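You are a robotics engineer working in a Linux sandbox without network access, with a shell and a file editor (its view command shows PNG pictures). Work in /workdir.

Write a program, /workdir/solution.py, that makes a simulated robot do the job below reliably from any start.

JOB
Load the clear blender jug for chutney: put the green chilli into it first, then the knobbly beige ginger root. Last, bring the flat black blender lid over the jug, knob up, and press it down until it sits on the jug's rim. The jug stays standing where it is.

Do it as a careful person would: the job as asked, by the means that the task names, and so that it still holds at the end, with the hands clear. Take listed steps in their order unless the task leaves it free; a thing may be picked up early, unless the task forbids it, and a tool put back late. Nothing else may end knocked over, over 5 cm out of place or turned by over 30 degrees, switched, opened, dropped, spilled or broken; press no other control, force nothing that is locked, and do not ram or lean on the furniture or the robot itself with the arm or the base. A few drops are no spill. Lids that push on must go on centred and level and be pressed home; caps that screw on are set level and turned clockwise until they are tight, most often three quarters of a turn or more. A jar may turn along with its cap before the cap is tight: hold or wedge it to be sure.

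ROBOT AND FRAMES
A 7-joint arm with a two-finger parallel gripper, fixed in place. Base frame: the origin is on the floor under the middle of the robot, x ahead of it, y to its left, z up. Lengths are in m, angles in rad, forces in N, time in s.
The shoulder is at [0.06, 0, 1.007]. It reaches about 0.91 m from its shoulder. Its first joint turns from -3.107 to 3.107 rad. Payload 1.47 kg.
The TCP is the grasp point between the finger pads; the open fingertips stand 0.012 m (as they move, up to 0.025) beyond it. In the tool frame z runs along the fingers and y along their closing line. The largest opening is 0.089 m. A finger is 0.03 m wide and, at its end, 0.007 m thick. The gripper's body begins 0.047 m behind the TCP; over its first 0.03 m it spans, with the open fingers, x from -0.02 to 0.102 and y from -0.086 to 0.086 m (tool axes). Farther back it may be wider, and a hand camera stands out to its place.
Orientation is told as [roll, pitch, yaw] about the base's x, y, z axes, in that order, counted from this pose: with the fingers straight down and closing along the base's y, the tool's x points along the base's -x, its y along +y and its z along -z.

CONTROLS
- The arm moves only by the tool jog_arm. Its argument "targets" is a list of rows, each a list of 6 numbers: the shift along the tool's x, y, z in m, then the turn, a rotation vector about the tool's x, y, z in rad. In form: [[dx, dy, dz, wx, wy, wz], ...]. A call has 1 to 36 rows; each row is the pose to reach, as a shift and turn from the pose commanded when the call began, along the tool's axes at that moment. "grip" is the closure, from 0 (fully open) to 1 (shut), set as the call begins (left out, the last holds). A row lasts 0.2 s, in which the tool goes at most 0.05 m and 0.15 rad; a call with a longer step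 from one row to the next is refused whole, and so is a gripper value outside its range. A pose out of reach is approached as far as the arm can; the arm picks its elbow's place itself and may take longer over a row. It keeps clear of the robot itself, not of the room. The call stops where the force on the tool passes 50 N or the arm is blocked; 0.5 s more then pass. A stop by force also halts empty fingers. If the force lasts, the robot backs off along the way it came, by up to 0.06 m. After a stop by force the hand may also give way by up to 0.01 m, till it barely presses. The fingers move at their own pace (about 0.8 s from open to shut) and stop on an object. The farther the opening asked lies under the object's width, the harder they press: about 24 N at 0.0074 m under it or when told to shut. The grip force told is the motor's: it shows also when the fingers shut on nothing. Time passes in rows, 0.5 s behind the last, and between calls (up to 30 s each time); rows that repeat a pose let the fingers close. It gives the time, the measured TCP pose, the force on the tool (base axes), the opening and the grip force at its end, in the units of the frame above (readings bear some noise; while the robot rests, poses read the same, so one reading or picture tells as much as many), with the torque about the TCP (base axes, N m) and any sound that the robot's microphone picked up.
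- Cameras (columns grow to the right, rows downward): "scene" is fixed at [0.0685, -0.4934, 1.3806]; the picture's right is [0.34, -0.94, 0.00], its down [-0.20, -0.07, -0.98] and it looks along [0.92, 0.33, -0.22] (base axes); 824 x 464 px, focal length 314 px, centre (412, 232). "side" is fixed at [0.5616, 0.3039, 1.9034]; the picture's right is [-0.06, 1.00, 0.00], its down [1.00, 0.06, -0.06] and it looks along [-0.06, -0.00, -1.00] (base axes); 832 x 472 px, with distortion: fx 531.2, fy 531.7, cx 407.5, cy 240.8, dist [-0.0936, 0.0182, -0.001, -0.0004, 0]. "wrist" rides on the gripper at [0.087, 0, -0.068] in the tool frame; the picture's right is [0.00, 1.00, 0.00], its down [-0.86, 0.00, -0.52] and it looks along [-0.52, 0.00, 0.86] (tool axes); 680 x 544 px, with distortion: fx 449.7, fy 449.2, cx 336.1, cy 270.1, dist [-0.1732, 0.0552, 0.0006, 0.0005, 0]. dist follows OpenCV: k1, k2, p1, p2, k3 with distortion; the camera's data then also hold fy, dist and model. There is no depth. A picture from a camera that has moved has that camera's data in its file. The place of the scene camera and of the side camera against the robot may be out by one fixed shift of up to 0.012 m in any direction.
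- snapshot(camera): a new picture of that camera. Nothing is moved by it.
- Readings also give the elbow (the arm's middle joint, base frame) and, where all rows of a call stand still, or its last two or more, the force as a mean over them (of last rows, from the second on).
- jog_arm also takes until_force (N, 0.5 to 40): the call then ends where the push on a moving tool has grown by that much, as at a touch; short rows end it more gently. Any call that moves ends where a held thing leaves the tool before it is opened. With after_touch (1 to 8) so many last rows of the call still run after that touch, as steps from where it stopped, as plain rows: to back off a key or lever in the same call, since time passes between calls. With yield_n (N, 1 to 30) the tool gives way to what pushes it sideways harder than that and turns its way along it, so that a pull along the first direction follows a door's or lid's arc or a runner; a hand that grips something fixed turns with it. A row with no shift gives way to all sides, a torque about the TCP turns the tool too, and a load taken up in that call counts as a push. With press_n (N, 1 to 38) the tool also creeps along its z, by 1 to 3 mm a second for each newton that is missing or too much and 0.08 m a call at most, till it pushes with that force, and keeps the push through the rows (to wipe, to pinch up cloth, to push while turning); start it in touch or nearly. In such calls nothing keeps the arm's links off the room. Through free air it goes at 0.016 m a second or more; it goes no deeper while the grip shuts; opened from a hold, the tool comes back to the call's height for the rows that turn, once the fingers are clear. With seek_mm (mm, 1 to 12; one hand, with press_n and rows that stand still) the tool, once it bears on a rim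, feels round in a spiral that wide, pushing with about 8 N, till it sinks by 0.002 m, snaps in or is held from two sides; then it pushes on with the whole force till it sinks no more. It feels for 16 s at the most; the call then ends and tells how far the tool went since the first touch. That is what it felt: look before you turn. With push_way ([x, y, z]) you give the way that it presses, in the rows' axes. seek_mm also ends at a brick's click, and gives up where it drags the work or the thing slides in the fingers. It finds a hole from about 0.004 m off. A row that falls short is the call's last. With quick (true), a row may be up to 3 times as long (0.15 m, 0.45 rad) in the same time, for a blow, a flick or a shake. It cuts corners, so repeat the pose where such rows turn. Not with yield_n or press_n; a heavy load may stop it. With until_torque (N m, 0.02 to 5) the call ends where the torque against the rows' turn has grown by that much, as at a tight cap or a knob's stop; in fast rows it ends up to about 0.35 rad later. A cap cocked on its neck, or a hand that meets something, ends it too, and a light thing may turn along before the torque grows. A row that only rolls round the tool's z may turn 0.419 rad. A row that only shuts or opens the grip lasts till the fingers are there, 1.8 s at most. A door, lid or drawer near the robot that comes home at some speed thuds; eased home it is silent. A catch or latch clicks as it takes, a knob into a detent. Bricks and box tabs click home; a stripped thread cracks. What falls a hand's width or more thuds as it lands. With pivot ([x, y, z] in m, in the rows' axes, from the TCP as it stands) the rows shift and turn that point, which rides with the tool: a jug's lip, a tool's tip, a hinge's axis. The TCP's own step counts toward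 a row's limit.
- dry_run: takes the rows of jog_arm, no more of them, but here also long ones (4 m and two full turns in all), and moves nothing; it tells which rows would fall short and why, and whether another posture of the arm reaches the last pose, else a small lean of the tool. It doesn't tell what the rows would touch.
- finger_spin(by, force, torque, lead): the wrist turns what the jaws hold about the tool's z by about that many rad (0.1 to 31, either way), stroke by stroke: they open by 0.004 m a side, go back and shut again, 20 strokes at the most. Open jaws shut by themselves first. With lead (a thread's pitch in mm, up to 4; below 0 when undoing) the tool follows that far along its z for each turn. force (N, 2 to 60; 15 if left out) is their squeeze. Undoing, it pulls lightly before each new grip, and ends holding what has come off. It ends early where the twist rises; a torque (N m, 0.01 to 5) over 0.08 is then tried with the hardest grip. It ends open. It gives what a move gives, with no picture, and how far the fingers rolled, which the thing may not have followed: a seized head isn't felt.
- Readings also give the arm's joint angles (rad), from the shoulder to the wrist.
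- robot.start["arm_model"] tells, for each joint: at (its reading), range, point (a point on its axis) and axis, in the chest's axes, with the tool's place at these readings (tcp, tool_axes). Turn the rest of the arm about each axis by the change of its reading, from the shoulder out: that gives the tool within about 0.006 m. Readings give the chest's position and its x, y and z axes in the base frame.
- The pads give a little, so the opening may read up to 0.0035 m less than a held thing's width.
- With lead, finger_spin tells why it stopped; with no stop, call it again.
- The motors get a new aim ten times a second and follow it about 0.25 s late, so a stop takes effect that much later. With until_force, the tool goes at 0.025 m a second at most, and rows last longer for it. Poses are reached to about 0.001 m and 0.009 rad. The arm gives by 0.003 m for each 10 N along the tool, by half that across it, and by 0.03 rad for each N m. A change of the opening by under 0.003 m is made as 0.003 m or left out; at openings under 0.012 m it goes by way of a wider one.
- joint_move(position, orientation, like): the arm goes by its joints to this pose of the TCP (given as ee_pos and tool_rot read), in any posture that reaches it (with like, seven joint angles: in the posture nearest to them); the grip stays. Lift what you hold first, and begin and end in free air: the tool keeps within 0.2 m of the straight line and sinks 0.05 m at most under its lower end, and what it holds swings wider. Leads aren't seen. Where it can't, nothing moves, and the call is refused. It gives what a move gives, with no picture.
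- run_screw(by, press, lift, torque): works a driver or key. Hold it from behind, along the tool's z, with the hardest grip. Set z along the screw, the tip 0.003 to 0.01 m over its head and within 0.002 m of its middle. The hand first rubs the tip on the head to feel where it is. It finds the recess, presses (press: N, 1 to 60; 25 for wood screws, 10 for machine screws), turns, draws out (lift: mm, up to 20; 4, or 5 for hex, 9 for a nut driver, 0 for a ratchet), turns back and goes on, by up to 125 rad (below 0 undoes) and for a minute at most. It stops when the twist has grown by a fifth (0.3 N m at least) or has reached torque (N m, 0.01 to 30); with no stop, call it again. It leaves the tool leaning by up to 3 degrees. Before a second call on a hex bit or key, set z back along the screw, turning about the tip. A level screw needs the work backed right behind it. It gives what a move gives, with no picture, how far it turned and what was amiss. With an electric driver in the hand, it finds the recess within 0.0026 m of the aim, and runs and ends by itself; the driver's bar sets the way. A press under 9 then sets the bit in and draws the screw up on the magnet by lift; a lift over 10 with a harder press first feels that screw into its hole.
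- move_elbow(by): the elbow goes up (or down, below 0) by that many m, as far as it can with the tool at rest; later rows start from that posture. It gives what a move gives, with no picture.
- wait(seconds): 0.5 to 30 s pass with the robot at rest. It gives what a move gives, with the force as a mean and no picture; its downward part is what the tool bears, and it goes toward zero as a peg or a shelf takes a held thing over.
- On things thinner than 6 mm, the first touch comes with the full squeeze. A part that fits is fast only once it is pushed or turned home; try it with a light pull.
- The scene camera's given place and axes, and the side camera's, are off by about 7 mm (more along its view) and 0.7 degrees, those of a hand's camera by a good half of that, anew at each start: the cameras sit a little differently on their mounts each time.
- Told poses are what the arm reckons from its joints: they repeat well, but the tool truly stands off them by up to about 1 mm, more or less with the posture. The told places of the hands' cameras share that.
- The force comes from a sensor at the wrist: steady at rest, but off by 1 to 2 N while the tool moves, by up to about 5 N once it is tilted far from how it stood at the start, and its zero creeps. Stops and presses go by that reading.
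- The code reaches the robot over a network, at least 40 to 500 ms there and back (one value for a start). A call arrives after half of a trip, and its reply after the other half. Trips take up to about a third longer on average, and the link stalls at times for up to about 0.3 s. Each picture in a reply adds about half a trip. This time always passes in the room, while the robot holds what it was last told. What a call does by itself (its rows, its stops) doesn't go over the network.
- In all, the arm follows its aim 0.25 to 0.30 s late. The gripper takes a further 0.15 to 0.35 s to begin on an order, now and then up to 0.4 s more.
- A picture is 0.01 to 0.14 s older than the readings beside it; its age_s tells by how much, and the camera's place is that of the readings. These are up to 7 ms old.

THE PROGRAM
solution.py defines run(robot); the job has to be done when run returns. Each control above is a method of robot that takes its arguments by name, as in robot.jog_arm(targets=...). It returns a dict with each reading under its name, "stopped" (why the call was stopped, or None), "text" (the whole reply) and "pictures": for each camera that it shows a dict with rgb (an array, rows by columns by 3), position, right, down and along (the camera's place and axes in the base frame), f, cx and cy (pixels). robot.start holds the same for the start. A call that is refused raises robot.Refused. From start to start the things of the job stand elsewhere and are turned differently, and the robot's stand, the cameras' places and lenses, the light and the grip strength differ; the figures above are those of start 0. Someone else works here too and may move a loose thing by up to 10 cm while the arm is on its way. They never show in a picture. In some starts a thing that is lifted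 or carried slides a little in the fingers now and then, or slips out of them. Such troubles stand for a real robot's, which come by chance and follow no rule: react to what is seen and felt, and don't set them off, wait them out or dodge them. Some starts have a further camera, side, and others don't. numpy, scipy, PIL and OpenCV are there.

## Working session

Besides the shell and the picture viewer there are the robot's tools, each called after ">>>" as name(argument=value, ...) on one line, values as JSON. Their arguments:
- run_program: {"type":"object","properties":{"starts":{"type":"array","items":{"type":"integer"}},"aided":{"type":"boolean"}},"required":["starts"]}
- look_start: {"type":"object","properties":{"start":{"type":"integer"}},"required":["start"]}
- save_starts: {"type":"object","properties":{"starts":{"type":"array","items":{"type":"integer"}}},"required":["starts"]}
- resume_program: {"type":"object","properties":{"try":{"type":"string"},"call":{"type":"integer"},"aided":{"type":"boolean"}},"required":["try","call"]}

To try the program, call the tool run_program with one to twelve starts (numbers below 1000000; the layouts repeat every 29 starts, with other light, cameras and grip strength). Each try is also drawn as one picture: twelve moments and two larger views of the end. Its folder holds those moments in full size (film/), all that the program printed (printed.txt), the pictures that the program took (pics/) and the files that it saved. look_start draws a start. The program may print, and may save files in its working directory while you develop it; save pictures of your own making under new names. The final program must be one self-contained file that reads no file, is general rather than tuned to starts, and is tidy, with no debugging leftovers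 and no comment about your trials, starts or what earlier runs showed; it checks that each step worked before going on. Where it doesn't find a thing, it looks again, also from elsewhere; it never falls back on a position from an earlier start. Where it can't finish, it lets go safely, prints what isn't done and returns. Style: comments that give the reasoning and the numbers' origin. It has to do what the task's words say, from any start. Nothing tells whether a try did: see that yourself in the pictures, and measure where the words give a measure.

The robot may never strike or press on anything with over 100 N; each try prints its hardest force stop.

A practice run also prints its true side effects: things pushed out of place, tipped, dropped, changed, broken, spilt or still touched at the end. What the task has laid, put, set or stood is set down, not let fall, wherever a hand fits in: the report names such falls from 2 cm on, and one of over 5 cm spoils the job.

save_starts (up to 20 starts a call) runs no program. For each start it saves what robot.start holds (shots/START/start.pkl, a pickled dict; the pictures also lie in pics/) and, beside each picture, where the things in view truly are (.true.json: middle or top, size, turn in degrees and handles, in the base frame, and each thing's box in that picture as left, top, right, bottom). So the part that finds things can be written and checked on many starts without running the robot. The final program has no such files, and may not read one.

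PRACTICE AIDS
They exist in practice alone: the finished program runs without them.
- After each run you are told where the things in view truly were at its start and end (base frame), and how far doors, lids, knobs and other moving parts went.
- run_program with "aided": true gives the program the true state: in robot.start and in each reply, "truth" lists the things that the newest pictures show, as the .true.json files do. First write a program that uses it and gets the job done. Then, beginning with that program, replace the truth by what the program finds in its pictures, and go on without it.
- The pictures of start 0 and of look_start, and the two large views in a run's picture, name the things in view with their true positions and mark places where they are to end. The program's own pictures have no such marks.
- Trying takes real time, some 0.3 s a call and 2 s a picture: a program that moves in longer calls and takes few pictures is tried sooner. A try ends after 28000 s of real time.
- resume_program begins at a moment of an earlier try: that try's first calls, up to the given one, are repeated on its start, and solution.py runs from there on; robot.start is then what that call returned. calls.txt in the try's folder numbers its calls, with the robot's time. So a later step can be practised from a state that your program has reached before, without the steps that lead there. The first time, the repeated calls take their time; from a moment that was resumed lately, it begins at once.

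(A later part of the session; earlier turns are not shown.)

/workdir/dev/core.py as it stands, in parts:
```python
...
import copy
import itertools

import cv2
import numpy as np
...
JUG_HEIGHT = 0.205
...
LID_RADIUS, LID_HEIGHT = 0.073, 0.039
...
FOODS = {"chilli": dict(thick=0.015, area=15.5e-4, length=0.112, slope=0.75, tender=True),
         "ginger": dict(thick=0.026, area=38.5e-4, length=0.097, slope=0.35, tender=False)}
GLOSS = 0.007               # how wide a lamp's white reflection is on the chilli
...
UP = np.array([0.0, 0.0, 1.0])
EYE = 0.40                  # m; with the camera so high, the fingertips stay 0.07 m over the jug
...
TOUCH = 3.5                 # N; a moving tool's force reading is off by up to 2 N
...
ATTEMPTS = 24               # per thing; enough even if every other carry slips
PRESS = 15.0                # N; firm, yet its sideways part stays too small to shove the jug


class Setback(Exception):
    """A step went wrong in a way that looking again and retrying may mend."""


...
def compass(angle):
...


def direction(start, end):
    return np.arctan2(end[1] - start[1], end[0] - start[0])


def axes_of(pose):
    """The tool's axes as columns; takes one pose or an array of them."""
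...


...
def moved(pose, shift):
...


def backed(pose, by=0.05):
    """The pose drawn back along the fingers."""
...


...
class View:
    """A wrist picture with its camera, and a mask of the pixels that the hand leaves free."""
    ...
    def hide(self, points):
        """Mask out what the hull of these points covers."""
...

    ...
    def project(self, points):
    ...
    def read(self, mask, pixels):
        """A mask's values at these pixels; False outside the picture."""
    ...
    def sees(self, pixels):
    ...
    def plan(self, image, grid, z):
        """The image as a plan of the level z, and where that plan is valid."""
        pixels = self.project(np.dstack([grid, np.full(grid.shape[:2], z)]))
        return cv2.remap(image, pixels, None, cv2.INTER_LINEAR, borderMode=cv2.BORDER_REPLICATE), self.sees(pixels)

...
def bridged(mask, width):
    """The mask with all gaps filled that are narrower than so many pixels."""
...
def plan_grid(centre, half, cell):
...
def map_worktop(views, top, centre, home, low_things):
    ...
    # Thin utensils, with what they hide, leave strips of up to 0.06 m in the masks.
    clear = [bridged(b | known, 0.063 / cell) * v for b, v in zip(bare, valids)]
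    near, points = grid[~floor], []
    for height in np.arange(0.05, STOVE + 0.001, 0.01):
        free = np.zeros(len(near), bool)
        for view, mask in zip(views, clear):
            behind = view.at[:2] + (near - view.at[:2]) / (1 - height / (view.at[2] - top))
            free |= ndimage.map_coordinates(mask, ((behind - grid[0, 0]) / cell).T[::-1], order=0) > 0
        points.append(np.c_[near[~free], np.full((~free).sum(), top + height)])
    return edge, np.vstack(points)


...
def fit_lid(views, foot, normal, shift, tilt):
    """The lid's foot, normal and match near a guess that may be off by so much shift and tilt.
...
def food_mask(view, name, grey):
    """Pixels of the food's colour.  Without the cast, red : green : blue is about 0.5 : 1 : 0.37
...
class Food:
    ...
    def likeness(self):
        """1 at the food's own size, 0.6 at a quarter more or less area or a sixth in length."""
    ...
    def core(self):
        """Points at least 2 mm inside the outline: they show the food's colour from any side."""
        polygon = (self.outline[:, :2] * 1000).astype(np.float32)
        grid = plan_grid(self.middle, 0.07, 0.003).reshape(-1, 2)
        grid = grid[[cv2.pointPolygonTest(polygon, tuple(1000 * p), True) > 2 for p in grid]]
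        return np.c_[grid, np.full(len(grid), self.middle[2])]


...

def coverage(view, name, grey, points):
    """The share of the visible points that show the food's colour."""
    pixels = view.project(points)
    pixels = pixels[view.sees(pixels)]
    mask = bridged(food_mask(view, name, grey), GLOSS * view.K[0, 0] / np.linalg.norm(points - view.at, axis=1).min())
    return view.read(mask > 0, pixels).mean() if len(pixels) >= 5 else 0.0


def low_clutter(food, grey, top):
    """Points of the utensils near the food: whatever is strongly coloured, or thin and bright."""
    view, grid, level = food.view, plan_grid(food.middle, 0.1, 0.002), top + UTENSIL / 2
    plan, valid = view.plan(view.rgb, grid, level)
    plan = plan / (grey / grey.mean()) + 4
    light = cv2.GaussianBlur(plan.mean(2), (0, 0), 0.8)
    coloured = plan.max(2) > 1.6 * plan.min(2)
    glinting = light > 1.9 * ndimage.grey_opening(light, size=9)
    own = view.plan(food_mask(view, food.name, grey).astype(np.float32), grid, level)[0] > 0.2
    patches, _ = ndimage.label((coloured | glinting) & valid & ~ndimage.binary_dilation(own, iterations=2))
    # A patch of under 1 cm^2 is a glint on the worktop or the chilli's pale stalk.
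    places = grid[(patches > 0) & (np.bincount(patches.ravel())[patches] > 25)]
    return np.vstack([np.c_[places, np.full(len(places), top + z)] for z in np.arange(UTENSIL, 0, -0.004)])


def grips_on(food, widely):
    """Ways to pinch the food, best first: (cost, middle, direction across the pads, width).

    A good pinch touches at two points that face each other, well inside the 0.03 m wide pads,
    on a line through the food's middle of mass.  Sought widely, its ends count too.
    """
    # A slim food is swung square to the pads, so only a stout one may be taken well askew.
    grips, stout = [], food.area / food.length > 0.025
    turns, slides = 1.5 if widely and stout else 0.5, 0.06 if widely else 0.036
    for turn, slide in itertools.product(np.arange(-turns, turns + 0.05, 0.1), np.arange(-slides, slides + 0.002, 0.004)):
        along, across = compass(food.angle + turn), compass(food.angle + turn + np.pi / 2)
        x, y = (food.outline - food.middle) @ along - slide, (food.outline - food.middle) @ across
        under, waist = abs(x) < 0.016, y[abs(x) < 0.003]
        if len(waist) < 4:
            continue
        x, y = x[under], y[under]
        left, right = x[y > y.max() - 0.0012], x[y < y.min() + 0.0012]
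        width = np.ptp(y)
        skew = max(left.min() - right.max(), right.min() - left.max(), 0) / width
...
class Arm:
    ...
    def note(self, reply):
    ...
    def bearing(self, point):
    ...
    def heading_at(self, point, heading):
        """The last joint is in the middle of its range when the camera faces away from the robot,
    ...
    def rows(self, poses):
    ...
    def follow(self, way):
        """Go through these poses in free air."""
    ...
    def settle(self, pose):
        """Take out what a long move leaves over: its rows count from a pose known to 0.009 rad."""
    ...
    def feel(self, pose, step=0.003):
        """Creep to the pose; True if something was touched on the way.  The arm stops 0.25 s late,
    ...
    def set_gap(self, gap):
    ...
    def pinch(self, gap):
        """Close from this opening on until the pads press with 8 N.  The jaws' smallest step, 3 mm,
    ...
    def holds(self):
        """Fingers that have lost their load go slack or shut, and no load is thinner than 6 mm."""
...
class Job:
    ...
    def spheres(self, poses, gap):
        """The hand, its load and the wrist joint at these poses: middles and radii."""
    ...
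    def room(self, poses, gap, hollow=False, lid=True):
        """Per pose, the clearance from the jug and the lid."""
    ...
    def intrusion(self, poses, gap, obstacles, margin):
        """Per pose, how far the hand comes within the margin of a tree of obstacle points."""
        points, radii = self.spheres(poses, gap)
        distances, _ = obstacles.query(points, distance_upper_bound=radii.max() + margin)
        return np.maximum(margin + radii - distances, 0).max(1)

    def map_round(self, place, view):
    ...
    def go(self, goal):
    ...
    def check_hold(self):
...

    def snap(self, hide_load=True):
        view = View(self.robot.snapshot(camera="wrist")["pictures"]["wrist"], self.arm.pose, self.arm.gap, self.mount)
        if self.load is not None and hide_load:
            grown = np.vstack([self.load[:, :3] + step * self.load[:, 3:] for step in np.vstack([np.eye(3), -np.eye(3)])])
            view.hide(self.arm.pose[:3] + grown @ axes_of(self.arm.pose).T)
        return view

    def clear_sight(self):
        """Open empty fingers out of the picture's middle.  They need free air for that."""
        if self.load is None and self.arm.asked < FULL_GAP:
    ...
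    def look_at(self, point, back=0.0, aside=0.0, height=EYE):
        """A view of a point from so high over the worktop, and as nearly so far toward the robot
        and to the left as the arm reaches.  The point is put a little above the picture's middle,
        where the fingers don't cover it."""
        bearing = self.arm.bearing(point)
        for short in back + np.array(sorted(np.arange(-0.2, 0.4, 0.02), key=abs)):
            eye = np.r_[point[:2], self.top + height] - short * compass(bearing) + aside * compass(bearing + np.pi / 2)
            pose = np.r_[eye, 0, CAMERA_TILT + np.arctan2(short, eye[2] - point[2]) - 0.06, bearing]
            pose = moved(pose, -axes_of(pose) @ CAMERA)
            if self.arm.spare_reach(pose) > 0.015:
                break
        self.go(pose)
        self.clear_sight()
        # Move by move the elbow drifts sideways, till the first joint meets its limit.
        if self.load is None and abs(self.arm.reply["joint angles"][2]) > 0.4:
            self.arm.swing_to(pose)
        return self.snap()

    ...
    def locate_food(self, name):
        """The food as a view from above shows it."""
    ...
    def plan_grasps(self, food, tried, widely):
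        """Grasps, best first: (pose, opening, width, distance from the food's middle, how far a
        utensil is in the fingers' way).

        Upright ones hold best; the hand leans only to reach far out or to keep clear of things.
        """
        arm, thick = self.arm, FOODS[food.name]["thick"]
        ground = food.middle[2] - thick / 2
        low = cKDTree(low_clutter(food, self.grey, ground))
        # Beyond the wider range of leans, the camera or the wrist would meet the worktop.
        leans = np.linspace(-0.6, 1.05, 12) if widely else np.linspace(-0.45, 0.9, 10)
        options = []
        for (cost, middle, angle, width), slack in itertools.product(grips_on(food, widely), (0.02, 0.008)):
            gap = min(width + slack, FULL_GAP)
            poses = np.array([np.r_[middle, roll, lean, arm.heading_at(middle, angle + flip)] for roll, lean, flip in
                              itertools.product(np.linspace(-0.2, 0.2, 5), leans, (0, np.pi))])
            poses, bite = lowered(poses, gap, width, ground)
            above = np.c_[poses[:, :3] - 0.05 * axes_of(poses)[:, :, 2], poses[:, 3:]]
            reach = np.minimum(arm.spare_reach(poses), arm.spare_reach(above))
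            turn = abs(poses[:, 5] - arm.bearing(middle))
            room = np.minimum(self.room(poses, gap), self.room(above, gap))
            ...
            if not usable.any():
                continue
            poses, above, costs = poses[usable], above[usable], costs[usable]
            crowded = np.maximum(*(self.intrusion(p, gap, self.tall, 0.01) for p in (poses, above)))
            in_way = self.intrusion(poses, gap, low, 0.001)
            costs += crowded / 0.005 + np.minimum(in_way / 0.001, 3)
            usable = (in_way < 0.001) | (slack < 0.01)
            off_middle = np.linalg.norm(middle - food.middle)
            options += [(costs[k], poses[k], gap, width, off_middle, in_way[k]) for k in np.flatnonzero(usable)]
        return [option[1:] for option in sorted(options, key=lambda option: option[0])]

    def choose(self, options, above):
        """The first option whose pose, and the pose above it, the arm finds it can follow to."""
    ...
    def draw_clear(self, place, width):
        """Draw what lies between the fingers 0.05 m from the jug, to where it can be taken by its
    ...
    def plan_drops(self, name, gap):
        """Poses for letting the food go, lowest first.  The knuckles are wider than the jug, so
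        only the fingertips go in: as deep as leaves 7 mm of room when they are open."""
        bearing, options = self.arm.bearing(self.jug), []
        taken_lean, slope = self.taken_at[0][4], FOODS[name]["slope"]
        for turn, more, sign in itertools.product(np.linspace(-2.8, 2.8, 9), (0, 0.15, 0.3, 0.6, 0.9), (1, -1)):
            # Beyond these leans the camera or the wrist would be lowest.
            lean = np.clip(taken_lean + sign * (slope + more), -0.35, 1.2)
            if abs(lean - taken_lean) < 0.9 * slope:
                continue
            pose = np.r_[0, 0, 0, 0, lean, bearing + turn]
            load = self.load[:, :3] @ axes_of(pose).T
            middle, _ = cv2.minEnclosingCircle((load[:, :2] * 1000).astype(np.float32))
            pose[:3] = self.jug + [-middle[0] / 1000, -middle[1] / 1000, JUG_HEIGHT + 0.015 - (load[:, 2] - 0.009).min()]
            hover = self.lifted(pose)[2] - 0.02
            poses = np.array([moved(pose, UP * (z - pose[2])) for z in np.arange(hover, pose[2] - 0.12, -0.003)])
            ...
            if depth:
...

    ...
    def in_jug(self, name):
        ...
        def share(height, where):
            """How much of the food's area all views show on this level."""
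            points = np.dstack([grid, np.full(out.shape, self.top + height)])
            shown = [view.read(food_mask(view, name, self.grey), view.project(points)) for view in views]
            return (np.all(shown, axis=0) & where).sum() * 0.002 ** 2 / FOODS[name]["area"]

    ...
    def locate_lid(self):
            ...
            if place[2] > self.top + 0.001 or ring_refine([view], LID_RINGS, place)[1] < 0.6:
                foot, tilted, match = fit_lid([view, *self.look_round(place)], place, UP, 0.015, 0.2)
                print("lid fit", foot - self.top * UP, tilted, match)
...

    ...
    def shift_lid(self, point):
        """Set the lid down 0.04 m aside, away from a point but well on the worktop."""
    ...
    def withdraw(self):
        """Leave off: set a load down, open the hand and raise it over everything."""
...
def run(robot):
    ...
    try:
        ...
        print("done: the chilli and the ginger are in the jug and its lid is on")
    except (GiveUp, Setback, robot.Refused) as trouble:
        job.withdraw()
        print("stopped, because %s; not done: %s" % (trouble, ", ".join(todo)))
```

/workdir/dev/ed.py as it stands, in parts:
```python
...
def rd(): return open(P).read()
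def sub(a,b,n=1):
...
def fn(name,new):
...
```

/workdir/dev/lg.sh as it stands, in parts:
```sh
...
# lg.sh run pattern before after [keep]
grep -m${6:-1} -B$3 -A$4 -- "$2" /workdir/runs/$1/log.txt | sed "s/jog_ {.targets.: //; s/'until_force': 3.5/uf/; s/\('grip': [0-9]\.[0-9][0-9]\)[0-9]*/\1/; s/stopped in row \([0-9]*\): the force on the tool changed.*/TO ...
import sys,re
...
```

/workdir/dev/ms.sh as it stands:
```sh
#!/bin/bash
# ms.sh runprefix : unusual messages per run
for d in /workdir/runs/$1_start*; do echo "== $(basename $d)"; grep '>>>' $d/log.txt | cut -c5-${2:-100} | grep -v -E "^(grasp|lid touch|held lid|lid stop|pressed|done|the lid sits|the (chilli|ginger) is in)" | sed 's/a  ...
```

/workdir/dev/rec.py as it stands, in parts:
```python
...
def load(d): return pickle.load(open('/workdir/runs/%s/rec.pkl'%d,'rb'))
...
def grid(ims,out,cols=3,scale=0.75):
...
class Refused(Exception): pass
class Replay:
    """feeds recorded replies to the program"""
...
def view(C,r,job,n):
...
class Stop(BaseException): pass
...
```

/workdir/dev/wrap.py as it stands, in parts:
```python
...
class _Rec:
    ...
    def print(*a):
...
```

>>> run_program(starts=[58,59,60,61,62,63], aided=true)

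```text
start 58: the program ran to its end; ended at 238 s after 126 calls; force stops 0; side effects: none; picture: runs/035_start58/film.png
truly, at the start (base frame, m): chilli middle [0.745, 0.221, 0.81], turned -31.0 degrees; blender jug middle [0.626, 0.379, 0.903], turned -45.0 degrees; ginger root middle [0.441, 0.494, 0.814], turned 120.0 degrees; blender lid middle [0.651, 0.137, 0.819], turned 133.0 degrees
truly, at the end (base frame, m): chilli middle [0.612, 0.405, 0.852], turned 56.0 degrees; blender jug middle [0.626, 0.379, 0.903], turned -45.0 degrees; ginger root middle [0.612, 0.38, 0.851], turned 20.0 degrees; blender lid middle [0.608, 0.396, 1.012], turned 156.0 degrees; tongs middle [0.806, 0.347, 0.815], turned -42.0 degrees; oil spoon middle [0.788, 0.435, 0.807], turned 127.0 degrees; right burner knob middle [0.645, 0.611, 0.881], turned to 0.0 degrees (shut 0.0, open 170.0)
truly, parts that move: right burner knob turns from 0 (shut) to 170 (open) degrees: 0 at the start, 0 to 0 on the way, 0 at the end; top right drawers drawer slides from 0 (shut) to 475 (open) mm: 0 at the start, 0 to 0 on the way, 0 at the end; left pot cupboard door turns from 0 (shut) to 108 (open) degrees: 0 at the start, 0 to 0 on the way, 0 at the end; right pot cupboard door turns from 0 (shut) to 108 (open) degrees: 0 at the start, 0 to 0 on the way, 0 at the end
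done: the chilli and the ginger are in the jug and its lid is on

start 59: the program ran to its end; ended at 260 s after 116 calls; force stops 0; side effects: none; picture: runs/035_start59/film.png
truly, at the start (base frame, m): chilli middle [0.471, 0.412, 0.81], turned 110.0 degrees; blender jug middle [0.626, 0.308, 0.903], turned -45.0 degrees; ginger root middle [0.209, 0.479, 0.814], turned -54.0 degrees; blender lid middle [0.74, 0.07, 0.819], turned 136.0 degrees
truly, at the end (base frame, m): chilli middle [0.616, 0.331, 0.853], turned 53.0 degrees; blender jug middle [0.626, 0.308, 0.903], turned -45.0 degrees; ginger root middle [0.592, 0.321, 0.852], turned -79.0 degrees; blender lid middle [0.609, 0.327, 1.012], turned 162.0 degrees; tongs middle [0.806, 0.276, 0.815], turned -42.0 degrees; oil spoon middle [0.788, 0.364, 0.807], turned 127.0 degrees; right burner knob middle [0.645, 0.54, 0.881], turned to 0.0 degrees (shut 0.0, open 170.0)
truly, parts that move: right burner knob turns from 0 (shut) to 170 (open) degrees: 0 at the start, 0 to 0 on the way, 0 at the end; middle burner knob turns from 0 (shut) to 170 (open) degrees: 0 at the start, 0 to 0 on the way, 0 at the end; left pot cupboard door turns from 0 (shut) to 108 (open) degrees: 0 at the start, 0 to 0 on the way, 0 at the end; left burner knob turns from 0 (shut) to 170 (open) degrees: 0 at the start, 0 to 0 on the way, 0 at the end; right pot cupboard door turns from 0 (shut) to 108 (open) degrees: 0 at the start, 0 to 0 on the way, 0 at the end
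done: the chilli and the ginger are in the jug and its lid is on

start 60: the program ran to its end; ended at 221 s after 116 calls; force stops 0; side effects: none; picture: runs/035_start60/film.png
truly, at the start (base frame, m): chilli middle [0.565, 0.205, 0.81], turned -151.0 degrees; blender jug middle [0.563, 0.395, 0.903], turned -47.0 degrees; ginger root middle [0.3, 0.508, 0.814], turned -71.0 degrees; blender lid middle [0.713, 0.142, 0.819], turned -160.0 degrees
truly, at the end (base frame, m): chilli middle [0.55, 0.426, 0.851], turned -154.0 degrees; blender jug middle [0.563, 0.395, 0.903], turned -47.0 degrees; ginger root middle [0.553, 0.399, 0.85], turned 28.0 degrees; blender lid middle [0.546, 0.413, 1.012], turned -125.0 degrees; tongs middle [0.806, 0.347, 0.815], turned -42.0 degrees; right burner knob middle [0.645, 0.611, 0.881], turned to 0.0 degrees (shut 0.0, open 170.0)
truly, parts that move: right burner knob turns from 0 (shut) to 170 (open) degrees: 0 at the start, 0 to 0 on the way, 0 at the end; right pot cupboard door turns from 0 (shut) to 108 (open) degrees: 0 at the start, 0 to 0 on the way, 0 at the end; middle burner knob turns from 0 (shut) to 170 (open) degrees: 0 at the start, 0 to 0 on the way, 0 at the end; left pot cupboard door turns from 0 (shut) to 108 (open) degrees: 0 at the start, 0 to 0 on the way, 0 at the end; top right drawers drawer slides from 0 (shut) to 475 (open) mm: 0 at the start, 0 to 0 on the way, 0 at the end; second right drawers drawer slides from 0 (shut) to 475 (open) mm: 0 at the start, 0 to 0 on the way, 0 at the end
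done: the chilli and the ginger are in the jug and its lid is on

start 61: the program ran to its end; ended at 202 s after 100 calls; force stops 0; side effects: none; picture: runs/035_start61/film.png
truly, at the start (base frame, m): chilli middle [0.619, 0.282, 0.81], turned 143.0 degrees; blender jug middle [0.447, 0.398, 0.903], turned 133.0 degrees; ginger root middle [0.314, 0.58, 0.814], turned 141.0 degrees; blender lid middle [0.633, 0.117, 0.819], turned -48.0 degrees
truly, at the end (base frame, m): chilli middle [0.479, 0.377, 0.851], turned -140.0 degrees; blender jug middle [0.447, 0.398, 0.903], turned 133.0 degrees; ginger root middle [0.459, 0.378, 0.855], turned 36.0 degrees; blender lid middle [0.463, 0.381, 1.012], turned -16.0 degrees; right burner knob middle [0.574, 0.54, 0.881], turned to 0.0 degrees (shut 0.0, open 170.0); tongs middle [0.735, 0.276, 0.815], turned -42.0 degrees; oil spoon middle [0.718, 0.364, 0.807], turned 127.0 degrees
truly, parts that move: right burner knob turns from 0 (shut) to 170 (open) degrees: 0 at the start, 0 to 0 on the way, 0 at the end; middle burner knob turns from 0 (shut) to 170 (open) degrees: 0 at the start, 0 to 0 on the way, 0 at the end; left burner knob turns from 0 (shut) to 170 (open) degrees: 0 at the start, 0 to 0 on the way, 0 at the end; top right drawers drawer slides from 0 (shut) to 475 (open) mm: 0 at the start, 0 to 0 on the way, 0 at the end; right pot cupboard door turns from 0 (shut) to 108 (open) degrees: 0 at the start, 0 to 0 on the way, 0 at the end
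done: the chilli and the ginger are in the jug and its lid is on

start 62: the program ran to its end; ended at 178 s after 88 calls; force stops 0; side effects: none; picture: runs/035_start62/film.png
truly, at the start (base frame, m): chilli middle [0.416, 0.199, 0.81], turned 146.0 degrees; blender jug middle [0.555, 0.308, 0.903], turned -45.0 degrees; ginger root middle [0.291, 0.392, 0.814], turned 119.0 degrees; blender lid middle [0.679, 0.021, 0.819], turned 111.0 degrees
truly, at the end (base frame, m): chilli middle [0.553, 0.323, 0.851], turned -137.0 degrees; blender jug middle [0.555, 0.308, 0.903], turned -45.0 degrees; ginger root middle [0.532, 0.316, 0.862], turned 8.0 degrees; blender lid middle [0.537, 0.326, 1.012], turned 140.0 degrees; tongs middle [0.735, 0.276, 0.815], turned -42.0 degrees; oil spoon middle [0.718, 0.364, 0.807], turned 127.0 degrees; right burner knob middle [0.575, 0.54, 0.881], turned to 0.0 degrees (shut 0.0, open 170.0)
truly, parts that move: right burner knob turns from 0 (shut) to 170 (open) degrees: 0 at the start, 0 to 0 on the way, 0 at the end; middle burner knob turns from 0 (shut) to 170 (open) degrees: 0 at the start, 0 to 0 on the way, 0 at the end; right pot cupboard door turns from 0 (shut) to 108 (open) degrees: 0 at the start, 0 to 0 on the way, 0 at the end; left pot cupboard door turns from 0 (shut) to 108 (open) degrees: 0 at the start, 0 to 0 on the way, 0 at the end; top right drawers drawer slides from 0 (shut) to 475 (open) mm: 0 at the start, 0 to 0 on the way, 0 at the end; second right drawers drawer slides from 0 (shut) to 475 (open) mm: 0 at the start, 0 to 0 on the way, 0 at the end
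done: the chilli and the ginger are in the jug and its lid is on

start 63: the program ran to its end; ended at 205 s after 90 calls; force stops 0; side effects: none; picture: runs/035_start63/film.png
truly, at the start (base frame, m): chilli middle [0.409, 0.226, 0.81], turned -8.0 degrees; blender jug middle [0.402, 0.462, 0.903], turned 134.0 degrees; ginger root middle [0.271, 0.354, 0.814], turned -85.0 degrees; blender lid middle [0.648, 0.023, 0.819], turned 92.0 degrees
truly, at the end (base frame, m): chilli middle [0.42, 0.458, 0.852], turned 49.0 degrees; blender jug middle [0.402, 0.462, 0.903], turned 134.0 degrees; ginger root middle [0.414, 0.44, 0.857], turned -137.0 degrees; blender lid middle [0.42, 0.445, 1.012], turned 141.0 degrees; right burner knob middle [0.539, 0.575, 0.881], turned to 0.0 degrees (shut 0.0, open 170.0); tongs middle [0.7, 0.311, 0.815], turned -42.0 degrees; oil spoon middle [0.682, 0.4, 0.807], turned 127.0 degrees
truly, parts that move: right burner knob turns from 0 (shut) to 170 (open) degrees: 0 at the start, 0 to 0 on the way, 0 at the end; middle burner knob turns from 0 (shut) to 170 (open) degrees: 0 at the start, 0 to 0 on the way, 0 at the end; right pot cupboard door turns from 0 (shut) to 108 (open) degrees: 0 at the start, 0 to 0 on the way, 0 at the end; left pot cupboard door turns from 0 (shut) to 108 (open) degrees: 0 at the start, 0 to 0 on the way, 0 at the end; top right drawers drawer slides from 0 (shut) to 475 (open) mm: 0 at the start, 0 to 0 on the way, 0 at the end
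done: the chilli and the ginger are in the jug and its lid is on
```

```bash
cd /workdir && cp dev/core.py dev/core_v6.py; sed -i 's/(grasp|lid touch|/(grasp|lid match|lid on jug|lid touch|/' dev/ms.sh; dev/ms.sh 035 120; grep -h "lid on jug" runs/035_*/log.txt; grep -h "lid stop" runs/035_*/log.txt; for s in 58 59; do awk '/^[0-9]+ (jog_|join|wait)/{for(i=3;i<=NF;i++) if($i ~ /^[0-9]+\.[0-9]$/){t=$i;break}; if(t-p>9) print $1, p, t; p=t}' runs/035_start$s/log.txt | paste -sd';'; done
```

```text
== 035_start58
the ginger isn't where it was
row 16: the held thing left the tool
row 3: the held thing left the tool
== 035_start59
row 3: the held thing left the tool
row 3: the held thing left the tool
== 035_start60
the ginger isn't where it was
row 3: the held thing left the tool
== 035_start61
the ginger isn't where it was
== 035_start62
== 035_start63
>>> lid on jug [0.0004 0.0003 0.0006] [-0.    -0.006  1.   ] 0.68
>>> lid on jug [0.0024 0.0023 0.0008] [ 0.012 -0.006  1.   ] 0.74
>>> lid on jug [0.0006 0.0011 0.0023] [-0.035 -0.03   0.999] 0.72
>>> lid on jug [-0.0002  0.0014  0.0008] [ 0.008 -0.015  1.   ] 0.74
>>> lid on jug [-0.      0.0004  0.0009] [ 0.023 -0.015  1.   ] 0.67
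>>> lid on jug [0.0008 0.0014 0.001 ] [ 0.002 -0.015  1.   ] 0.76
>>> lid stop True [-3.76492406e-05  3.47304601e-05  1.20203521e-03]
>>> lid stop True [ 5.75427350e-04 -1.86190398e-05 -5.21279551e-04]
>>> lid stop True [-0.00017752 -0.00020372  0.00107556]
>>> lid stop True [0.00052077 0.00036957 0.00081908]
>>> lid stop True [0.00014078 0.00010712 0.00174667]
>>> lid stop True [ 0.00039439 -0.00013403  0.00113392]
18 26.5 44.1;52 102.7 115.2
18 27.9 47.3;44 88.5 97.8;57 116.8 144.6;70 167.1 189.7
```

```bash
cd /workdir && sed -n '/^53 /,/^73 /p' runs/035_start59/log.txt | sed "s/jog_ {.targets.: //; s/'until_force': 3.5/uf/; s/chi\[.*//; s/ q\[[^]]*\]//" | cut -c1-130; cat > dev/t14.py <<'EOF'
import sys,cProfile,pstats,types
from rec import *
r=load(sys.argv[1]); m=types.ModuleType('m'); exec(compile(open('/workdir/dev/core.py').read(),'core','exec'),m.__dict__); m.print=lambda *a:None
rb=Replay(r); pr=cProfile.Profile(); pr.enable(); m.run(rb); pr.disable(); print(rb.n,len(r['log']))
st=pstats.Stats(pr)
for (f,l,n),v in sorted(st.stats.items(),key=lambda kv:-kv[1][3]):
    if f=='core' and v[3]>1.5: print(n,v[0],round(v[3],1),end='; ')
EOF
cd dev; python3 t14.py 035_start59; nproc
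```

```text
53 14} 116.0 [0.1977,0.4315,1.1002] [0.002,0.483,-1.88] F[1.4,-0.4,-0.1] gap 0.0881   
54 1,'grip': 0.0} 116.8 [0.1978,0.4315,1.0999] [0.002,0.483,-1.88] F[1.5,-0.3,-0.3] gap 0.0881   
55 snap   
56 dry_ {'targets': 10} every row is in reach 
>>> grasp [ 0.216  0.477  0.821  0.     0.    -0.776] 0.0872 0.0672 0.001 0.0
57 1,'grip': 0.02047657637734357} 144.6 [0.1978,0.4315,1.1] [0.002,0.483,-1.88] F[1.4,-0.3,-0.3] gap 0.0881   
58 22} 149.8 [0.2158,0.4779,0.8708] [0.0,-0.004,2.363] F[0.1,-0.3,-0.5] gap 0.0881   
59 snap   
60 17,uf} 154.0 [0.2162,0.4771,0.8212] [0.0,-0.004,2.365] F[0.2,0.1,-0.3] gap 0.0881   
61 snap   
62 1,'grip': 1.0} 156.2 [0.2163,0.4774,0.8216] [0.0,0.005,2.363] F[0.4,0.1,-0.2] gap 0.0657   
63 3} 157.6 [0.2164,0.4771,0.8707] [-0.001,-0.004,2.372] F[0.2,0.0,-0.2] gap 0.0545 stopped in row 3: the held thing left the tool
>>> a move was stopped: stopped in row 3: the held thing left the tool; the commanded pose is now the measured one
64 wait {'seconds': 1.0} 159.2 [0.2164,0.4771,0.8709] [-0.001,-0.004,2.372] F[0.3,0.2,-0.4] gap 0.0   
65 1,'grip': 0.02047657637734357} 161.0 [0.2164,0.4771,0.8709] [-0.001,-0.004,2.372] F[0.2,-0.1,-0.2] gap 0.0876   
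66 22} 166.3 [0.2023,0.4342,1.0996] [0.004,0.482,-1.887] F[1.5,-0.1,0.0] gap 0.0876   
67 1,'grip': 0.0} 167.1 [0.2023,0.4343,1.0995] [0.004,0.48,-1.888] F[1.2,0.0,-0.1] gap 0.0876   
68 snap   
69 dry_ {'targets': 6} every row is in reach 
>>> grasp [0.23  0.482 0.825 0.    0.3   2.373] 0.0877 0.0677 0.001 0.0
70 1,'grip': 0.014739773488158359} 189.7 [0.2023,0.4343,1.0995] [0.004,0.48,-1.888] F[1.5,0.1,-0.1] gap 0.0876   
71 12} 192.7 [0.2397,0.4724,0.8717] [-0.002,0.304,-0.766] F[0.0,0.0,0.1] gap 0.0876   
72 2} 193.7 [0.2412,0.4719,0.8726] [0.007,0.302,-0.766] F[0.1,0.1,-0.1] gap 0.0876   
73 snap   
116 116
run 1 71.2; put_in 2 56.9; take_food 4 54.8; plan_grasps 4 48.6; intrusion 1105 41.5; <genexpr> 1014 39.3; get_ready 1 7.7; survey 1 7.7; room 902 7.7; from_jug 911 7.2; plan 136 6.9; close_jug 1 6.7; project 773 6.6; ring_search 8 6.5; map_round 5 5.9; locate_food 4 5.8; spot 4 5.6; ring_match 76 5.2; map_worktop 5 4.9; spheres 2374 3.3; fit_lid 3 3.0; lid_on_jug 1 2.6; hand_spheres 2374 2.0; calibrate 1 1.9; locate_lid 1 1.9; drop_food 2 1.8; sees 654 1.7; read 664 1.7; find_lid 2 1.6; ring_refine 38 1.6; circles 440 1.6; go 18 1.5; 2
```

```bash
cd /workdir/dev && cat > e3.py <<'EOF'
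from ed import *
sub('''        distances, _ = obstacles.query(points, distance_upper_bound=radii.max() + margin)
        return np.maximum(margin + radii - distances, 0).max(1)
''','''        depths = [margin + r - obstacles.query(points[:, radii == r], distance_upper_bound=margin + r)[0].min(1)
                  for r in np.unique(radii)]
        return np.maximum(np.max(depths, axis=0), 0)
''')
EOF
python3 e3.py; python3 t14.py 035_start59
```

```text
116 116
run 1 43.7; put_in 2 29.2; take_food 4 27.3; plan_grasps 4 20.0; intrusion 1105 11.4; <genexpr> 1014 9.5; get_ready 1 9.0; survey 1 9.0; room 902 8.3; from_jug 911 7.8; plan 136 7.7; locate_food 4 6.9; ring_search 8 6.8; project 773 6.8; map_round 5 6.6; spot 4 6.0; map_worktop 5 5.6; close_jug 1 5.4; ring_match 76 4.8; spheres 2374 3.6; calibrate 1 2.9; fit_lid 3 2.5; lid_on_jug 1 2.1; hand_spheres 2374 2.1; sees 654 1.8; read 664 1.8; find_lid 2 1.8; ring_refine 38 1.7; drop_food 2 1.7; locate_lid 1 1.6; circles 440 1.5; 
```

```bash
cd /workdir/dev && cp core.py core_v7_debug.py && cat > e3.py <<'EOF'
from ed import *
import re
s=rd()
s=re.sub(r' *print\("(grasp|lid touch|held lid|lid stop|pressed|lid on jug|lid match|lid fit)",.*\n','',s)
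open(P,'w').write(s)
sub("foot, tilted, match = fit_lid([view, *self","foot, tilted, _ = fit_lid([view, *self")
fn('coverage','''
def coverage(view, name, grey, points):
    """The share of the visible points that show the food's colour."""
    pixels = view.project(points)
    pixels = pixels[view.sees(pixels)]
    if len(pixels) < 5:
        return 0.0
    scale = view.K[0, 0] / np.linalg.norm(points - view.at, axis=1).min()
    return view.read(bridged(food_mask(view, name, grey), GLOSS * scale) > 0, pixels).mean()
''')
sub('''    except (GiveUp, Setback, robot.Refused) as trouble:
        job.withdraw()''','''    except Exception as trouble:                # whatever it is, the hand must not stay on a thing
        job.withdraw()''')
EOF
python3 e3.py; grep -n "print(" core.py; awk 'length>115{print FNR": "length}' core.py | paste -sd' '; python3 -m pyflakes core.py; python3 - <<'EOF'
import re,ast
s=open('core.py').read(); t=ast.parse(s)
names=[n.name for n in ast.walk(t) if isinstance(n,(ast.FunctionDef,ast.ClassDef))]+[x.id for n in t.body if isinstance(n,ast.Assign) for tt in n.targets for x in ast.walk(tt) if isinstance(x,ast.Name)]
print([n for n in names if len(re.findall(r'\b%s\b'%n,s))<2])
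EOF
```

```text
1015:                print(setback)
1029:        print("looking for the", name)
1060:        print("the jug may have been moved")
1303:                    print("the %s is in the jug" % name)
1310:                print(setback)
1441:            print("the lid's plug didn't go in")
1493:                    print("the lid sits on the jug's rim")
1504:                print(setback)
1524:            print(setback)
1543:            print(trouble)
1559:        print("done: the chilli and the ginger are in the jug and its lid is on")
1562:        print("stopped, because %s; not done: %s" % (trouble, ", ".join(todo)))
555: 118 597: 122 612: 122 729: 119 855: 119 910: 128 942: 118 944: 122 959: 119 1073: 116 1090: 122 1120: 117 1233: 121 1264: 121
[]
python3.13: No module named pyflakes
```

```bash
cd /workdir/dev && awk 'length>115{print FNR": "$0}' core.py; sed -n '/def take_food/,/def plan_drops/p' core.py
```

```text
555:     found = [f for f in found if f.likeness() > least / 5 and (near is None or np.linalg.norm(f.middle - near) < 0.2)]
597:     for turn, slide in itertools.product(np.arange(-turns, turns + 0.05, 0.1), np.arange(-slides, slides + 0.002, 0.004)):
612:             grips.append((cost, food.middle + slide * along + across * (y.max() + y.min()) / 2, food.angle + turn, width))
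729:             if self.note(self.robot.jog_arm(targets=self.rows(poses[start:start + 36]), until_force=TOUCH))["stopped"]:
855:         clear = np.array([self.room(poses, self.arm.gap), 0.02 - self.intrusion(poses, self.arm.gap, self.tall, 0.02)])
910:         for out, swing, heading in itertools.product((0.13, 0.16, 0.19, 0.22), np.linspace(-1.6, 1.6, 17), (start[5], goal[5])):
942:         view = View(self.robot.snapshot(camera="wrist")["pictures"]["wrist"], self.arm.pose, self.arm.gap, self.mount)
944:             grown = np.vstack([self.load[:, :3] + step * self.load[:, 3:] for step in np.vstack([np.eye(3), -np.eye(3)])])
959:             eye = np.r_[point[:2], self.top + height] - short * compass(bearing) + aside * compass(bearing + np.pi / 2)
1073:         spots, eyes = (plan_grid(place, half, cell).reshape(-1, 2) for half, cell in ((0.05, 0.0125), (0.2, 0.025)))
1090:                 view = self.look_at(place, (place - eye) @ compass(bearing), (eye - place) @ compass(bearing + np.pi / 2))
1120:             poses = np.array([np.r_[middle, roll, lean, arm.heading_at(middle, angle + flip)] for roll, lean, flip in
1233:             pose[:3] = self.jug + [-middle[0] / 1000, -middle[1] / 1000, JUG_HEIGHT + 0.015 - (load[:, 2] - 0.009).min()]
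1264:         if blocked and (self.spheres(arm.pose, arm.gap)[0][0, -len(self.load) - 1:-1, 2].mean() > self.top + JUG_HEIGHT):
    def take_food(self, name, tried):
        """Pick the food up, rather in another way than those tried in vain: (pose, its blame)."""
        arm = self.arm
        food = self.locate_food(name)
        core, lid = food.core(), self.places.get("lid")
        # A finger and its play take up 0.02 m.
        if lid is not None and np.linalg.norm((food.outline - lid)[:, :2], axis=1).min() < LID_RADIUS + 0.02:
            self.shift_lid(food.middle)
            raise Setback("the lid lay too close to the " + name)
        # Within 0.15 m of the jug's axis, an upright hand may not fit beside it.
        cramped = np.linalg.norm((food.middle - self.jug)[:2]) < 0.15
        grasps = self.plan_grasps(food, tried, cramped or bool(tried))
        pose, gap, width, off_middle, in_way = self.choose(grasps, backed)
        arm.set_gap(gap)
        self.go(backed(pose))
        arm.settle(backed(pose))
        tried.append((pose, 0.5))               # the food may just show poorly from here
        if coverage(self.snap(), name, self.grey, core) < 0.75:
            raise Setback("the %s isn't where it was" % name)
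        tried[-1] = (pose, 2.0)
        if in_way > 0.001:
            # Narrow fingers go down to just over the food and spread, which nudges the utensil aside.
            arm.set_gap(width - 0.006)
            arm.feel(moved(pose, UP * (FOODS[name]["thick"] + 0.003)))
            arm.set_gap(gap + 2 * (in_way + 0.012))
            arm.set_gap(gap)
        arm.feel(pose)
        if arm.pose[2] > pose[2] + 0.0025 or coverage(self.snap(), name, self.grey, core) < 0.6:
            arm.follow([backed(pose)])
            raise Setback("the fingers didn't come down on both sides of the " + name)
        # A grip near one end, or with one finger raised, only serves to draw the food into the open.
        # It is a light one, as a hard one might shoot the food at the jug.
        makeshift = cramped and (off_middle > 0.025 or abs(pose[3]) > 0.05)
        if FOODS[name]["tender"] or makeshift:
            arm.pinch(width - 0.003)
        else:
            arm.set_gap(0)
        # The pads give by up to 3.5 mm; a much narrower gap means that the food has swung round.
        if makeshift or not (arm.holds() and -0.012 < arm.gap - width < 0.008):
            if cramped:
                self.draw_clear(food.middle, width)
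            arm.set_gap(gap)
            arm.follow([backed(arm.pose)])
            raise Setback("the fingers had no good hold on the " + name)
        self.taken_at = arm.pose, gap
        tried[-1] = (pose, 0.5)                 # a slip from here on says little against the pose
        tool, rim = axes_of(arm.pose), food.outline[::max(len(food.outline) // 40, 1)]
        rim = rim + (food.middle - rim) * (0.006 / np.linalg.norm(food.middle - rim, axis=1, keepdims=True))
        self.load, self.load_name = np.c_[(rim - arm.pose[:3]) @ tool, np.full(len(rim), 0.009)], name
        del self.places[name]
        arm.follow([backed(pose)])
        self.check_hold()

    def draw_clear(self, place, width):
        """Draw what lies between the fingers 0.05 m from the jug, to where it can be taken by its
        middle.  The way leans toward the closing line, along which even a loose food is pushed."""
        arm = self.arm
        # Fingers that have shut to less than the planned width have come down on the worktop.
        arm.nudge(UP * (0.002 + max(tip_reach(arm.gap) - tip_reach(width), 0)))
        away, across = compass(direction(self.jug, place)), compass(arm.pose[5] + np.pi / 2)
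        way = away + across * (across @ away)
        for turn in (0, 0.5, -0.5, 1, -1):
            goal = moved(arm.pose, 0.05 * compass(np.arctan2(way[1], way[0]) + turn))
            if inset(self.edge, goal) > 0.05 and self.clearances([arm.pose, goal, backed(goal)])[0] > 0.004:
                arm.feel(goal, step=0.005)
                return

    def plan_drops(self, name, gap):
```

```bash
cd /workdir/dev && cat > e3.py <<'EOF'
from ed import *
sub('''    found = [f for f in found if f.likeness() > least / 5 and (near is None or np.linalg.norm(f.middle - near) < 0.2)]
''','''    found = [f for f in found if f.likeness() > least / 5]
    if near is not None:                        # twice as far as someone may have moved it
        found = [f for f in found if np.linalg.norm(f.middle - near) < 0.2]
''')
sub('''    turns, slides = 1.5 if widely and stout else 0.5, 0.06 if widely else 0.036
    for turn, slide in itertools.product(np.arange(-turns, turns + 0.05, 0.1), np.arange(-slides, slides + 0.002, 0.004)):
''','''    most_turn, most_slide = 1.5 if widely and stout else 0.5, 0.06 if widely else 0.036
    for turn, slide in itertools.product(np.arange(-most_turn, most_turn + 0.05, 0.1),
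                                         np.arange(-most_slide, most_slide + 0.002, 0.004)):
''')
sub('''            grips.append((cost, food.middle + slide * along + across * (y.max() + y.min()) / 2, food.angle + turn, width))
''','''            middle = food.middle + slide * along + across * (y.max() + y.min()) / 2
            grips.append((cost, middle, food.angle + turn, width))
''')
sub('''            if self.note(self.robot.jog_arm(targets=self.rows(poses[start:start + 36]), until_force=TOUCH))["stopped"]:
''','''            self.note(self.robot.jog_arm(targets=self.rows(poses[start:start + 36]), until_force=TOUCH))
            if self.reply["stopped"]:
''')
sub('''        clear = np.array([self.room(poses, self.arm.gap), 0.02 - self.intrusion(poses, self.arm.gap, self.tall, 0.02)])
''','''        gap = self.arm.gap
        clear = np.array([self.room(poses, gap), 0.02 - self.intrusion(poses, gap, self.tall, 0.02)])
''')
sub('''        for out, swing, heading in itertools.product((0.13, 0.16, 0.19, 0.22), np.linspace(-1.6, 1.6, 17), (start[5], goal[5])):
''','''        for out, swing, heading in itertools.product((0.13, 0.16, 0.19, 0.22), np.linspace(-1.6, 1.6, 17),
                                                     (start[5], goal[5])):
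''')
fn('snap','''
    def snap(self, hide_load=True):
        arm = self.arm
        view = View(self.robot.snapshot(camera="wrist")["pictures"]["wrist"], arm.pose, arm.gap, self.mount)
        if self.load is not None and hide_load:
            skin = np.vstack([self.load[:, :3] + way * self.load[:, 3:] for way in (*np.eye(3), *-np.eye(3))])
            view.hide(arm.pose[:3] + skin @ axes_of(arm.pose).T)
        return view
''')
sub('''        bearing = self.arm.bearing(point)
        for short in back''','''        bearing = self.arm.bearing(point)
        ahead, left = compass(bearing), compass(bearing + np.pi / 2)
        for short in back''')
sub('''- short * compass(bearing) + aside * compass(bearing + np.pi / 2)''','''- short * ahead + aside * left''')
sub('''        spots, eyes = (plan_grid(place, half, cell).reshape(-1, 2) for half, cell in ((0.05, 0.0125), (0.2, 0.025)))
        spots, eyes = (np.c_[p, np.full(len(p), self.top + z)] for p, z in ((spots, 0.015), (eyes, EYE)))
''','''        spots = at_height(plan_grid(place, 0.05, 0.0125), self.top + 0.015).reshape(-1, 3)
        eyes = at_height(plan_grid(place, 0.2, 0.025), self.top + EYE).reshape(-1, 3)
''')
sub('''def direction(start, end):''','''def at_height(places, z):
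    """Points (x, y) of a plan, put on the level z."""
    return np.concatenate([places, np.full(places.shape[:-1] + (1,), z)], -1)


def direction(start, end):''')
sub('''self.project(np.dstack([grid, np.full(grid.shape[:2], z)]))''','''self.project(at_height(grid, z))''')
sub('''np.c_[near[~free], np.full((~free).sum(), top + height)]''','''at_height(near[~free], top + height)''')
sub('''        return np.c_[grid, np.full(len(grid), self.middle[2])]''','''        return at_height(grid, self.middle[2])''')
sub('''np.c_[places, np.full(len(places), top + z)]''','''at_height(places, top + z)''')
sub('''            points = np.dstack([grid, np.full(out.shape, self.top + height)])
''','''            points = at_height(grid, self.top + height)
''')
sub('''                view = self.look_at(place, (place - eye) @ compass(bearing), (eye - place) @ compass(bearing + np.pi / 2))
''','''                view = self.look_at(place, back=(place - eye) @ compass(bearing),
                                    aside=(eye - place) @ compass(bearing + np.pi / 2))
''')
sub('''            poses = np.array([np.r_[middle, roll, lean, arm.heading_at(middle, angle + flip)] for roll, lean, flip in
                              itertools.product(np.linspace(-0.2, 0.2, 5), leans, (0, np.pi))])
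''','''            headings = [arm.heading_at(middle, angle + flip) for flip in (0, np.pi)]
            poses = np.array([np.r_[middle, angles] for angles in itertools.product(rolls, leans, headings)])
''')
sub('''        options = []
        for (cost, middle''','''        rolls, options = np.linspace(-0.2, 0.2, 5), []
        for (cost, middle''')
sub('''            middle, _ = cv2.minEnclosingCircle((load[:, :2] * 1000).astype(np.float32))
            pose[:3] = self.jug + [-middle[0] / 1000, -middle[1] / 1000, JUG_HEIGHT + 0.015 - (load[:, 2] - 0.009).min()]
''','''            middle = np.array(cv2.minEnclosingCircle((load[:, :2] * 1000).astype(np.float32))[0]) / 1000
            pose[:3] = self.jug + np.r_[-middle, JUG_HEIGHT + 0.015 - (load[:, 2] - self.load[:, 3]).min()]
''')
sub('''        if blocked and (self.spheres(arm.pose, arm.gap)[0][0, -len(self.load) - 1:-1, 2].mean() > self.top + JUG_HEIGHT):
''','''        middle = arm.pose[:3] + axes_of(arm.pose) @ self.load[:, :3].mean(0)
        if blocked and middle[2] > self.top + JUG_HEIGHT:
''')
fn('take_food','''
    def take_food(self, name, tried):
        """Pick the food up, rather in another way than those tried in vain: (pose, its blame)."""
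        arm = self.arm
        food, lid = self.locate_food(name), self.places.get("lid")
        # A finger and its play take up 0.02 m.
        if lid is not None and np.linalg.norm((food.outline - lid)[:, :2], axis=1).min() < LID_RADIUS + 0.02:
            self.shift_lid(food.middle)
            raise Setback("the lid lay too close to the " + name)
        # Within 0.15 m of the jug's axis, an upright hand may not fit beside it.
        cramped = np.linalg.norm((food.middle - self.jug)[:2]) < 0.15
        grasp = self.choose(self.plan_grasps(food, tried, cramped or bool(tried)), backed)
        pose, gap = grasp.pose, grasp.gap
        arm.set_gap(gap)
        self.go(backed(pose))
        arm.settle(backed(pose))
        tried.append((pose, 0.5))               # the food may just show poorly from here
        if coverage(self.snap(), food, self.grey) < 0.75:
            raise Setback("the %s isn't where it was" % name)
        tried[-1] = (pose, 2.0)
        self.straddle(food, grasp)
        self.close_on(food, grasp, cramped)
        tried[-1] = (pose, 0.5)                 # a slip from here on says little against the pose
        # The load is modelled as spheres 6 mm inside its outline, which reach 3 mm beyond it.
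        rim = food.outline[::max(len(food.outline) // 40, 1)]
        rim = rim + (food.middle - rim) * (0.006 / np.linalg.norm(food.middle - rim, axis=1, keepdims=True))
        self.load = np.c_[(rim - arm.pose[:3]) @ axes_of(arm.pose), np.full(len(rim), 0.009)]
        self.load_name, self.taken_at = name, (arm.pose, gap)
        del self.places[name]
        arm.follow([backed(pose)])
        self.check_hold()

    def straddle(self, food, grasp):
        """Bring the open fingers down on both sides of the food."""
        arm = self.arm
        if grasp.in_way > 0.001:
            # Narrow fingers go down to just over the food and spread, which nudges the utensil aside.
            arm.set_gap(grasp.width - 0.006)
            arm.feel(moved(grasp.pose, UP * (FOODS[food.name]["thick"] + 0.003)))
            arm.set_gap(grasp.gap + 2 * (grasp.in_way + 0.012))
            arm.set_gap(grasp.gap)
        arm.feel(grasp.pose)
        if arm.pose[2] > grasp.pose[2] + 0.0025 or coverage(self.snap(), food, self.grey) < 0.6:
            arm.follow([backed(grasp.pose)])
            raise Setback("the fingers didn't come down on both sides of the " + food.name)

    def close_on(self, food, grasp, cramped):
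        """Shut the fingers on the food, and open them again unless the hold is fit to carry it."""
        arm = self.arm
        # A grip near one end, or with one finger raised, only serves to draw the food into the open.
        # It is a light one, as a hard one might shoot the food at the jug.
        makeshift = cramped and (grasp.off_middle > 0.025 or abs(grasp.pose[3]) > 0.05)
        if FOODS[food.name]["tender"] or makeshift:
            arm.pinch(grasp.width - 0.003)
        else:
            arm.set_gap(0)
        # The pads give by up to 3.5 mm; a much narrower gap means that the food has swung round.
        if makeshift or not (arm.holds() and -0.012 < arm.gap - grasp.width < 0.008):
            if cramped:
                self.draw_clear(food.middle, grasp.width)
            arm.set_gap(grasp.gap)
            arm.follow([backed(arm.pose)])
            raise Setback("the fingers had no good hold on the " + food.name)
''')
fn('coverage','''
def coverage(view, food, grey):
    """How much of the food's place, as far as the view sees it, still shows the food's colour."""
    points = food.core()
    pixels = view.project(points)
    pixels = pixels[view.sees(pixels)]
    if len(pixels) < 5:
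        return 0.0
    scale = view.K[0, 0] / np.linalg.norm(points - view.at, axis=1).min()
    return view.read(bridged(food_mask(view, food.name, grey), GLOSS * scale) > 0, pixels).mean()
''')
sub('''        """Grasps, best first: (pose, opening, width, distance from the food's middle, how far a
        utensil is in the fingers' way).

        Upright ones hold best; the hand leans only to reach far out or to keep clear of things.
        """''','''        """Grasps, best first.  Upright ones hold best; the hand leans only to reach far out or to
        keep clear of things."""''')
sub('''            options += [(costs[k], poses[k], gap, width, off_middle, in_way[k]) for k in np.flatnonzero(usable)]
        return [option[1:] for option in sorted(options, key=lambda option: option[0])]
''','''            options += [(costs[k], Grasp(poses[k], gap, width, off_middle, in_way[k]))
                        for k in np.flatnonzero(usable)]
        return [grasp for _, grasp in sorted(options, key=lambda option: option[0])]
''')
sub('''class Setback(Exception):''','''# A way to take a food: the hand's pose and opening, the food's width there, the distance from its
# middle, and how far a utensil is in the fingers' way.
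Grasp = namedtuple("Grasp", "pose gap width off_middle in_way")


class Setback(Exception):''')
sub('''to shove the jug


# A way''','''to shove the jug

# A way''')
sub('''import itertools
''','''import itertools
from collections import namedtuple
''')
EOF
python3 e3.py; cat > t15.py <<'EOF'
import sys,types
from rec import *
def same(a,b):
    if isinstance(a,dict): return a.keys()==b.keys() and all(same(a[k],b[k]) for k in a)
    if isinstance(a,str): return a==b
    return np.shape(a)==np.shape(b) and np.allclose(a,b,atol=1e-6)
class Strict(Replay):
    def __getattr__(s,name):
        def call(**kw):
            n,k,rep=s.log[s.n]; s.n+=1
            if n!=name or not same(k,kw): raise Stop('differs at %d %s %s'%(s.n,n,name))
            if isinstance(rep,str): raise Refused(rep)
            return rep
        return call
for d in sys.argv[1:]:
    r=load(d); m=types.ModuleType('m'); exec(compile(open('/workdir/dev/core.py').read(),'core','exec'),m.__dict__); out=[]; m.print=lambda *a:out.append(a)
    rb=Strict(r)
    try: m.run(rb); print(d,rb.n,len(r['log']),out[-1])
    except Stop as e: print(d,e)
EOF
python3 t15.py 035_start58 035_start59 035_start60 035_start62;  awk 'length>115{print FNR": "$0}' core.py
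```

```text
035_start58 126 126 ('done: the chilli and the ginger are in the jug and its lid is on',)
035_start59 116 116 ('done: the chilli and the ginger are in the jug and its lid is on',)
035_start60 116 116 ('done: the chilli and the ginger are in the jug and its lid is on',)
035_start62 88 88 ('done: the chilli and the ginger are in the jug and its lid is on',)
```

```bash
cd /workdir && cp dev/core.py dev/core_v8.py && cat dev/core.py dev/wrap.py > solution.py
```

```text
(no output)
```

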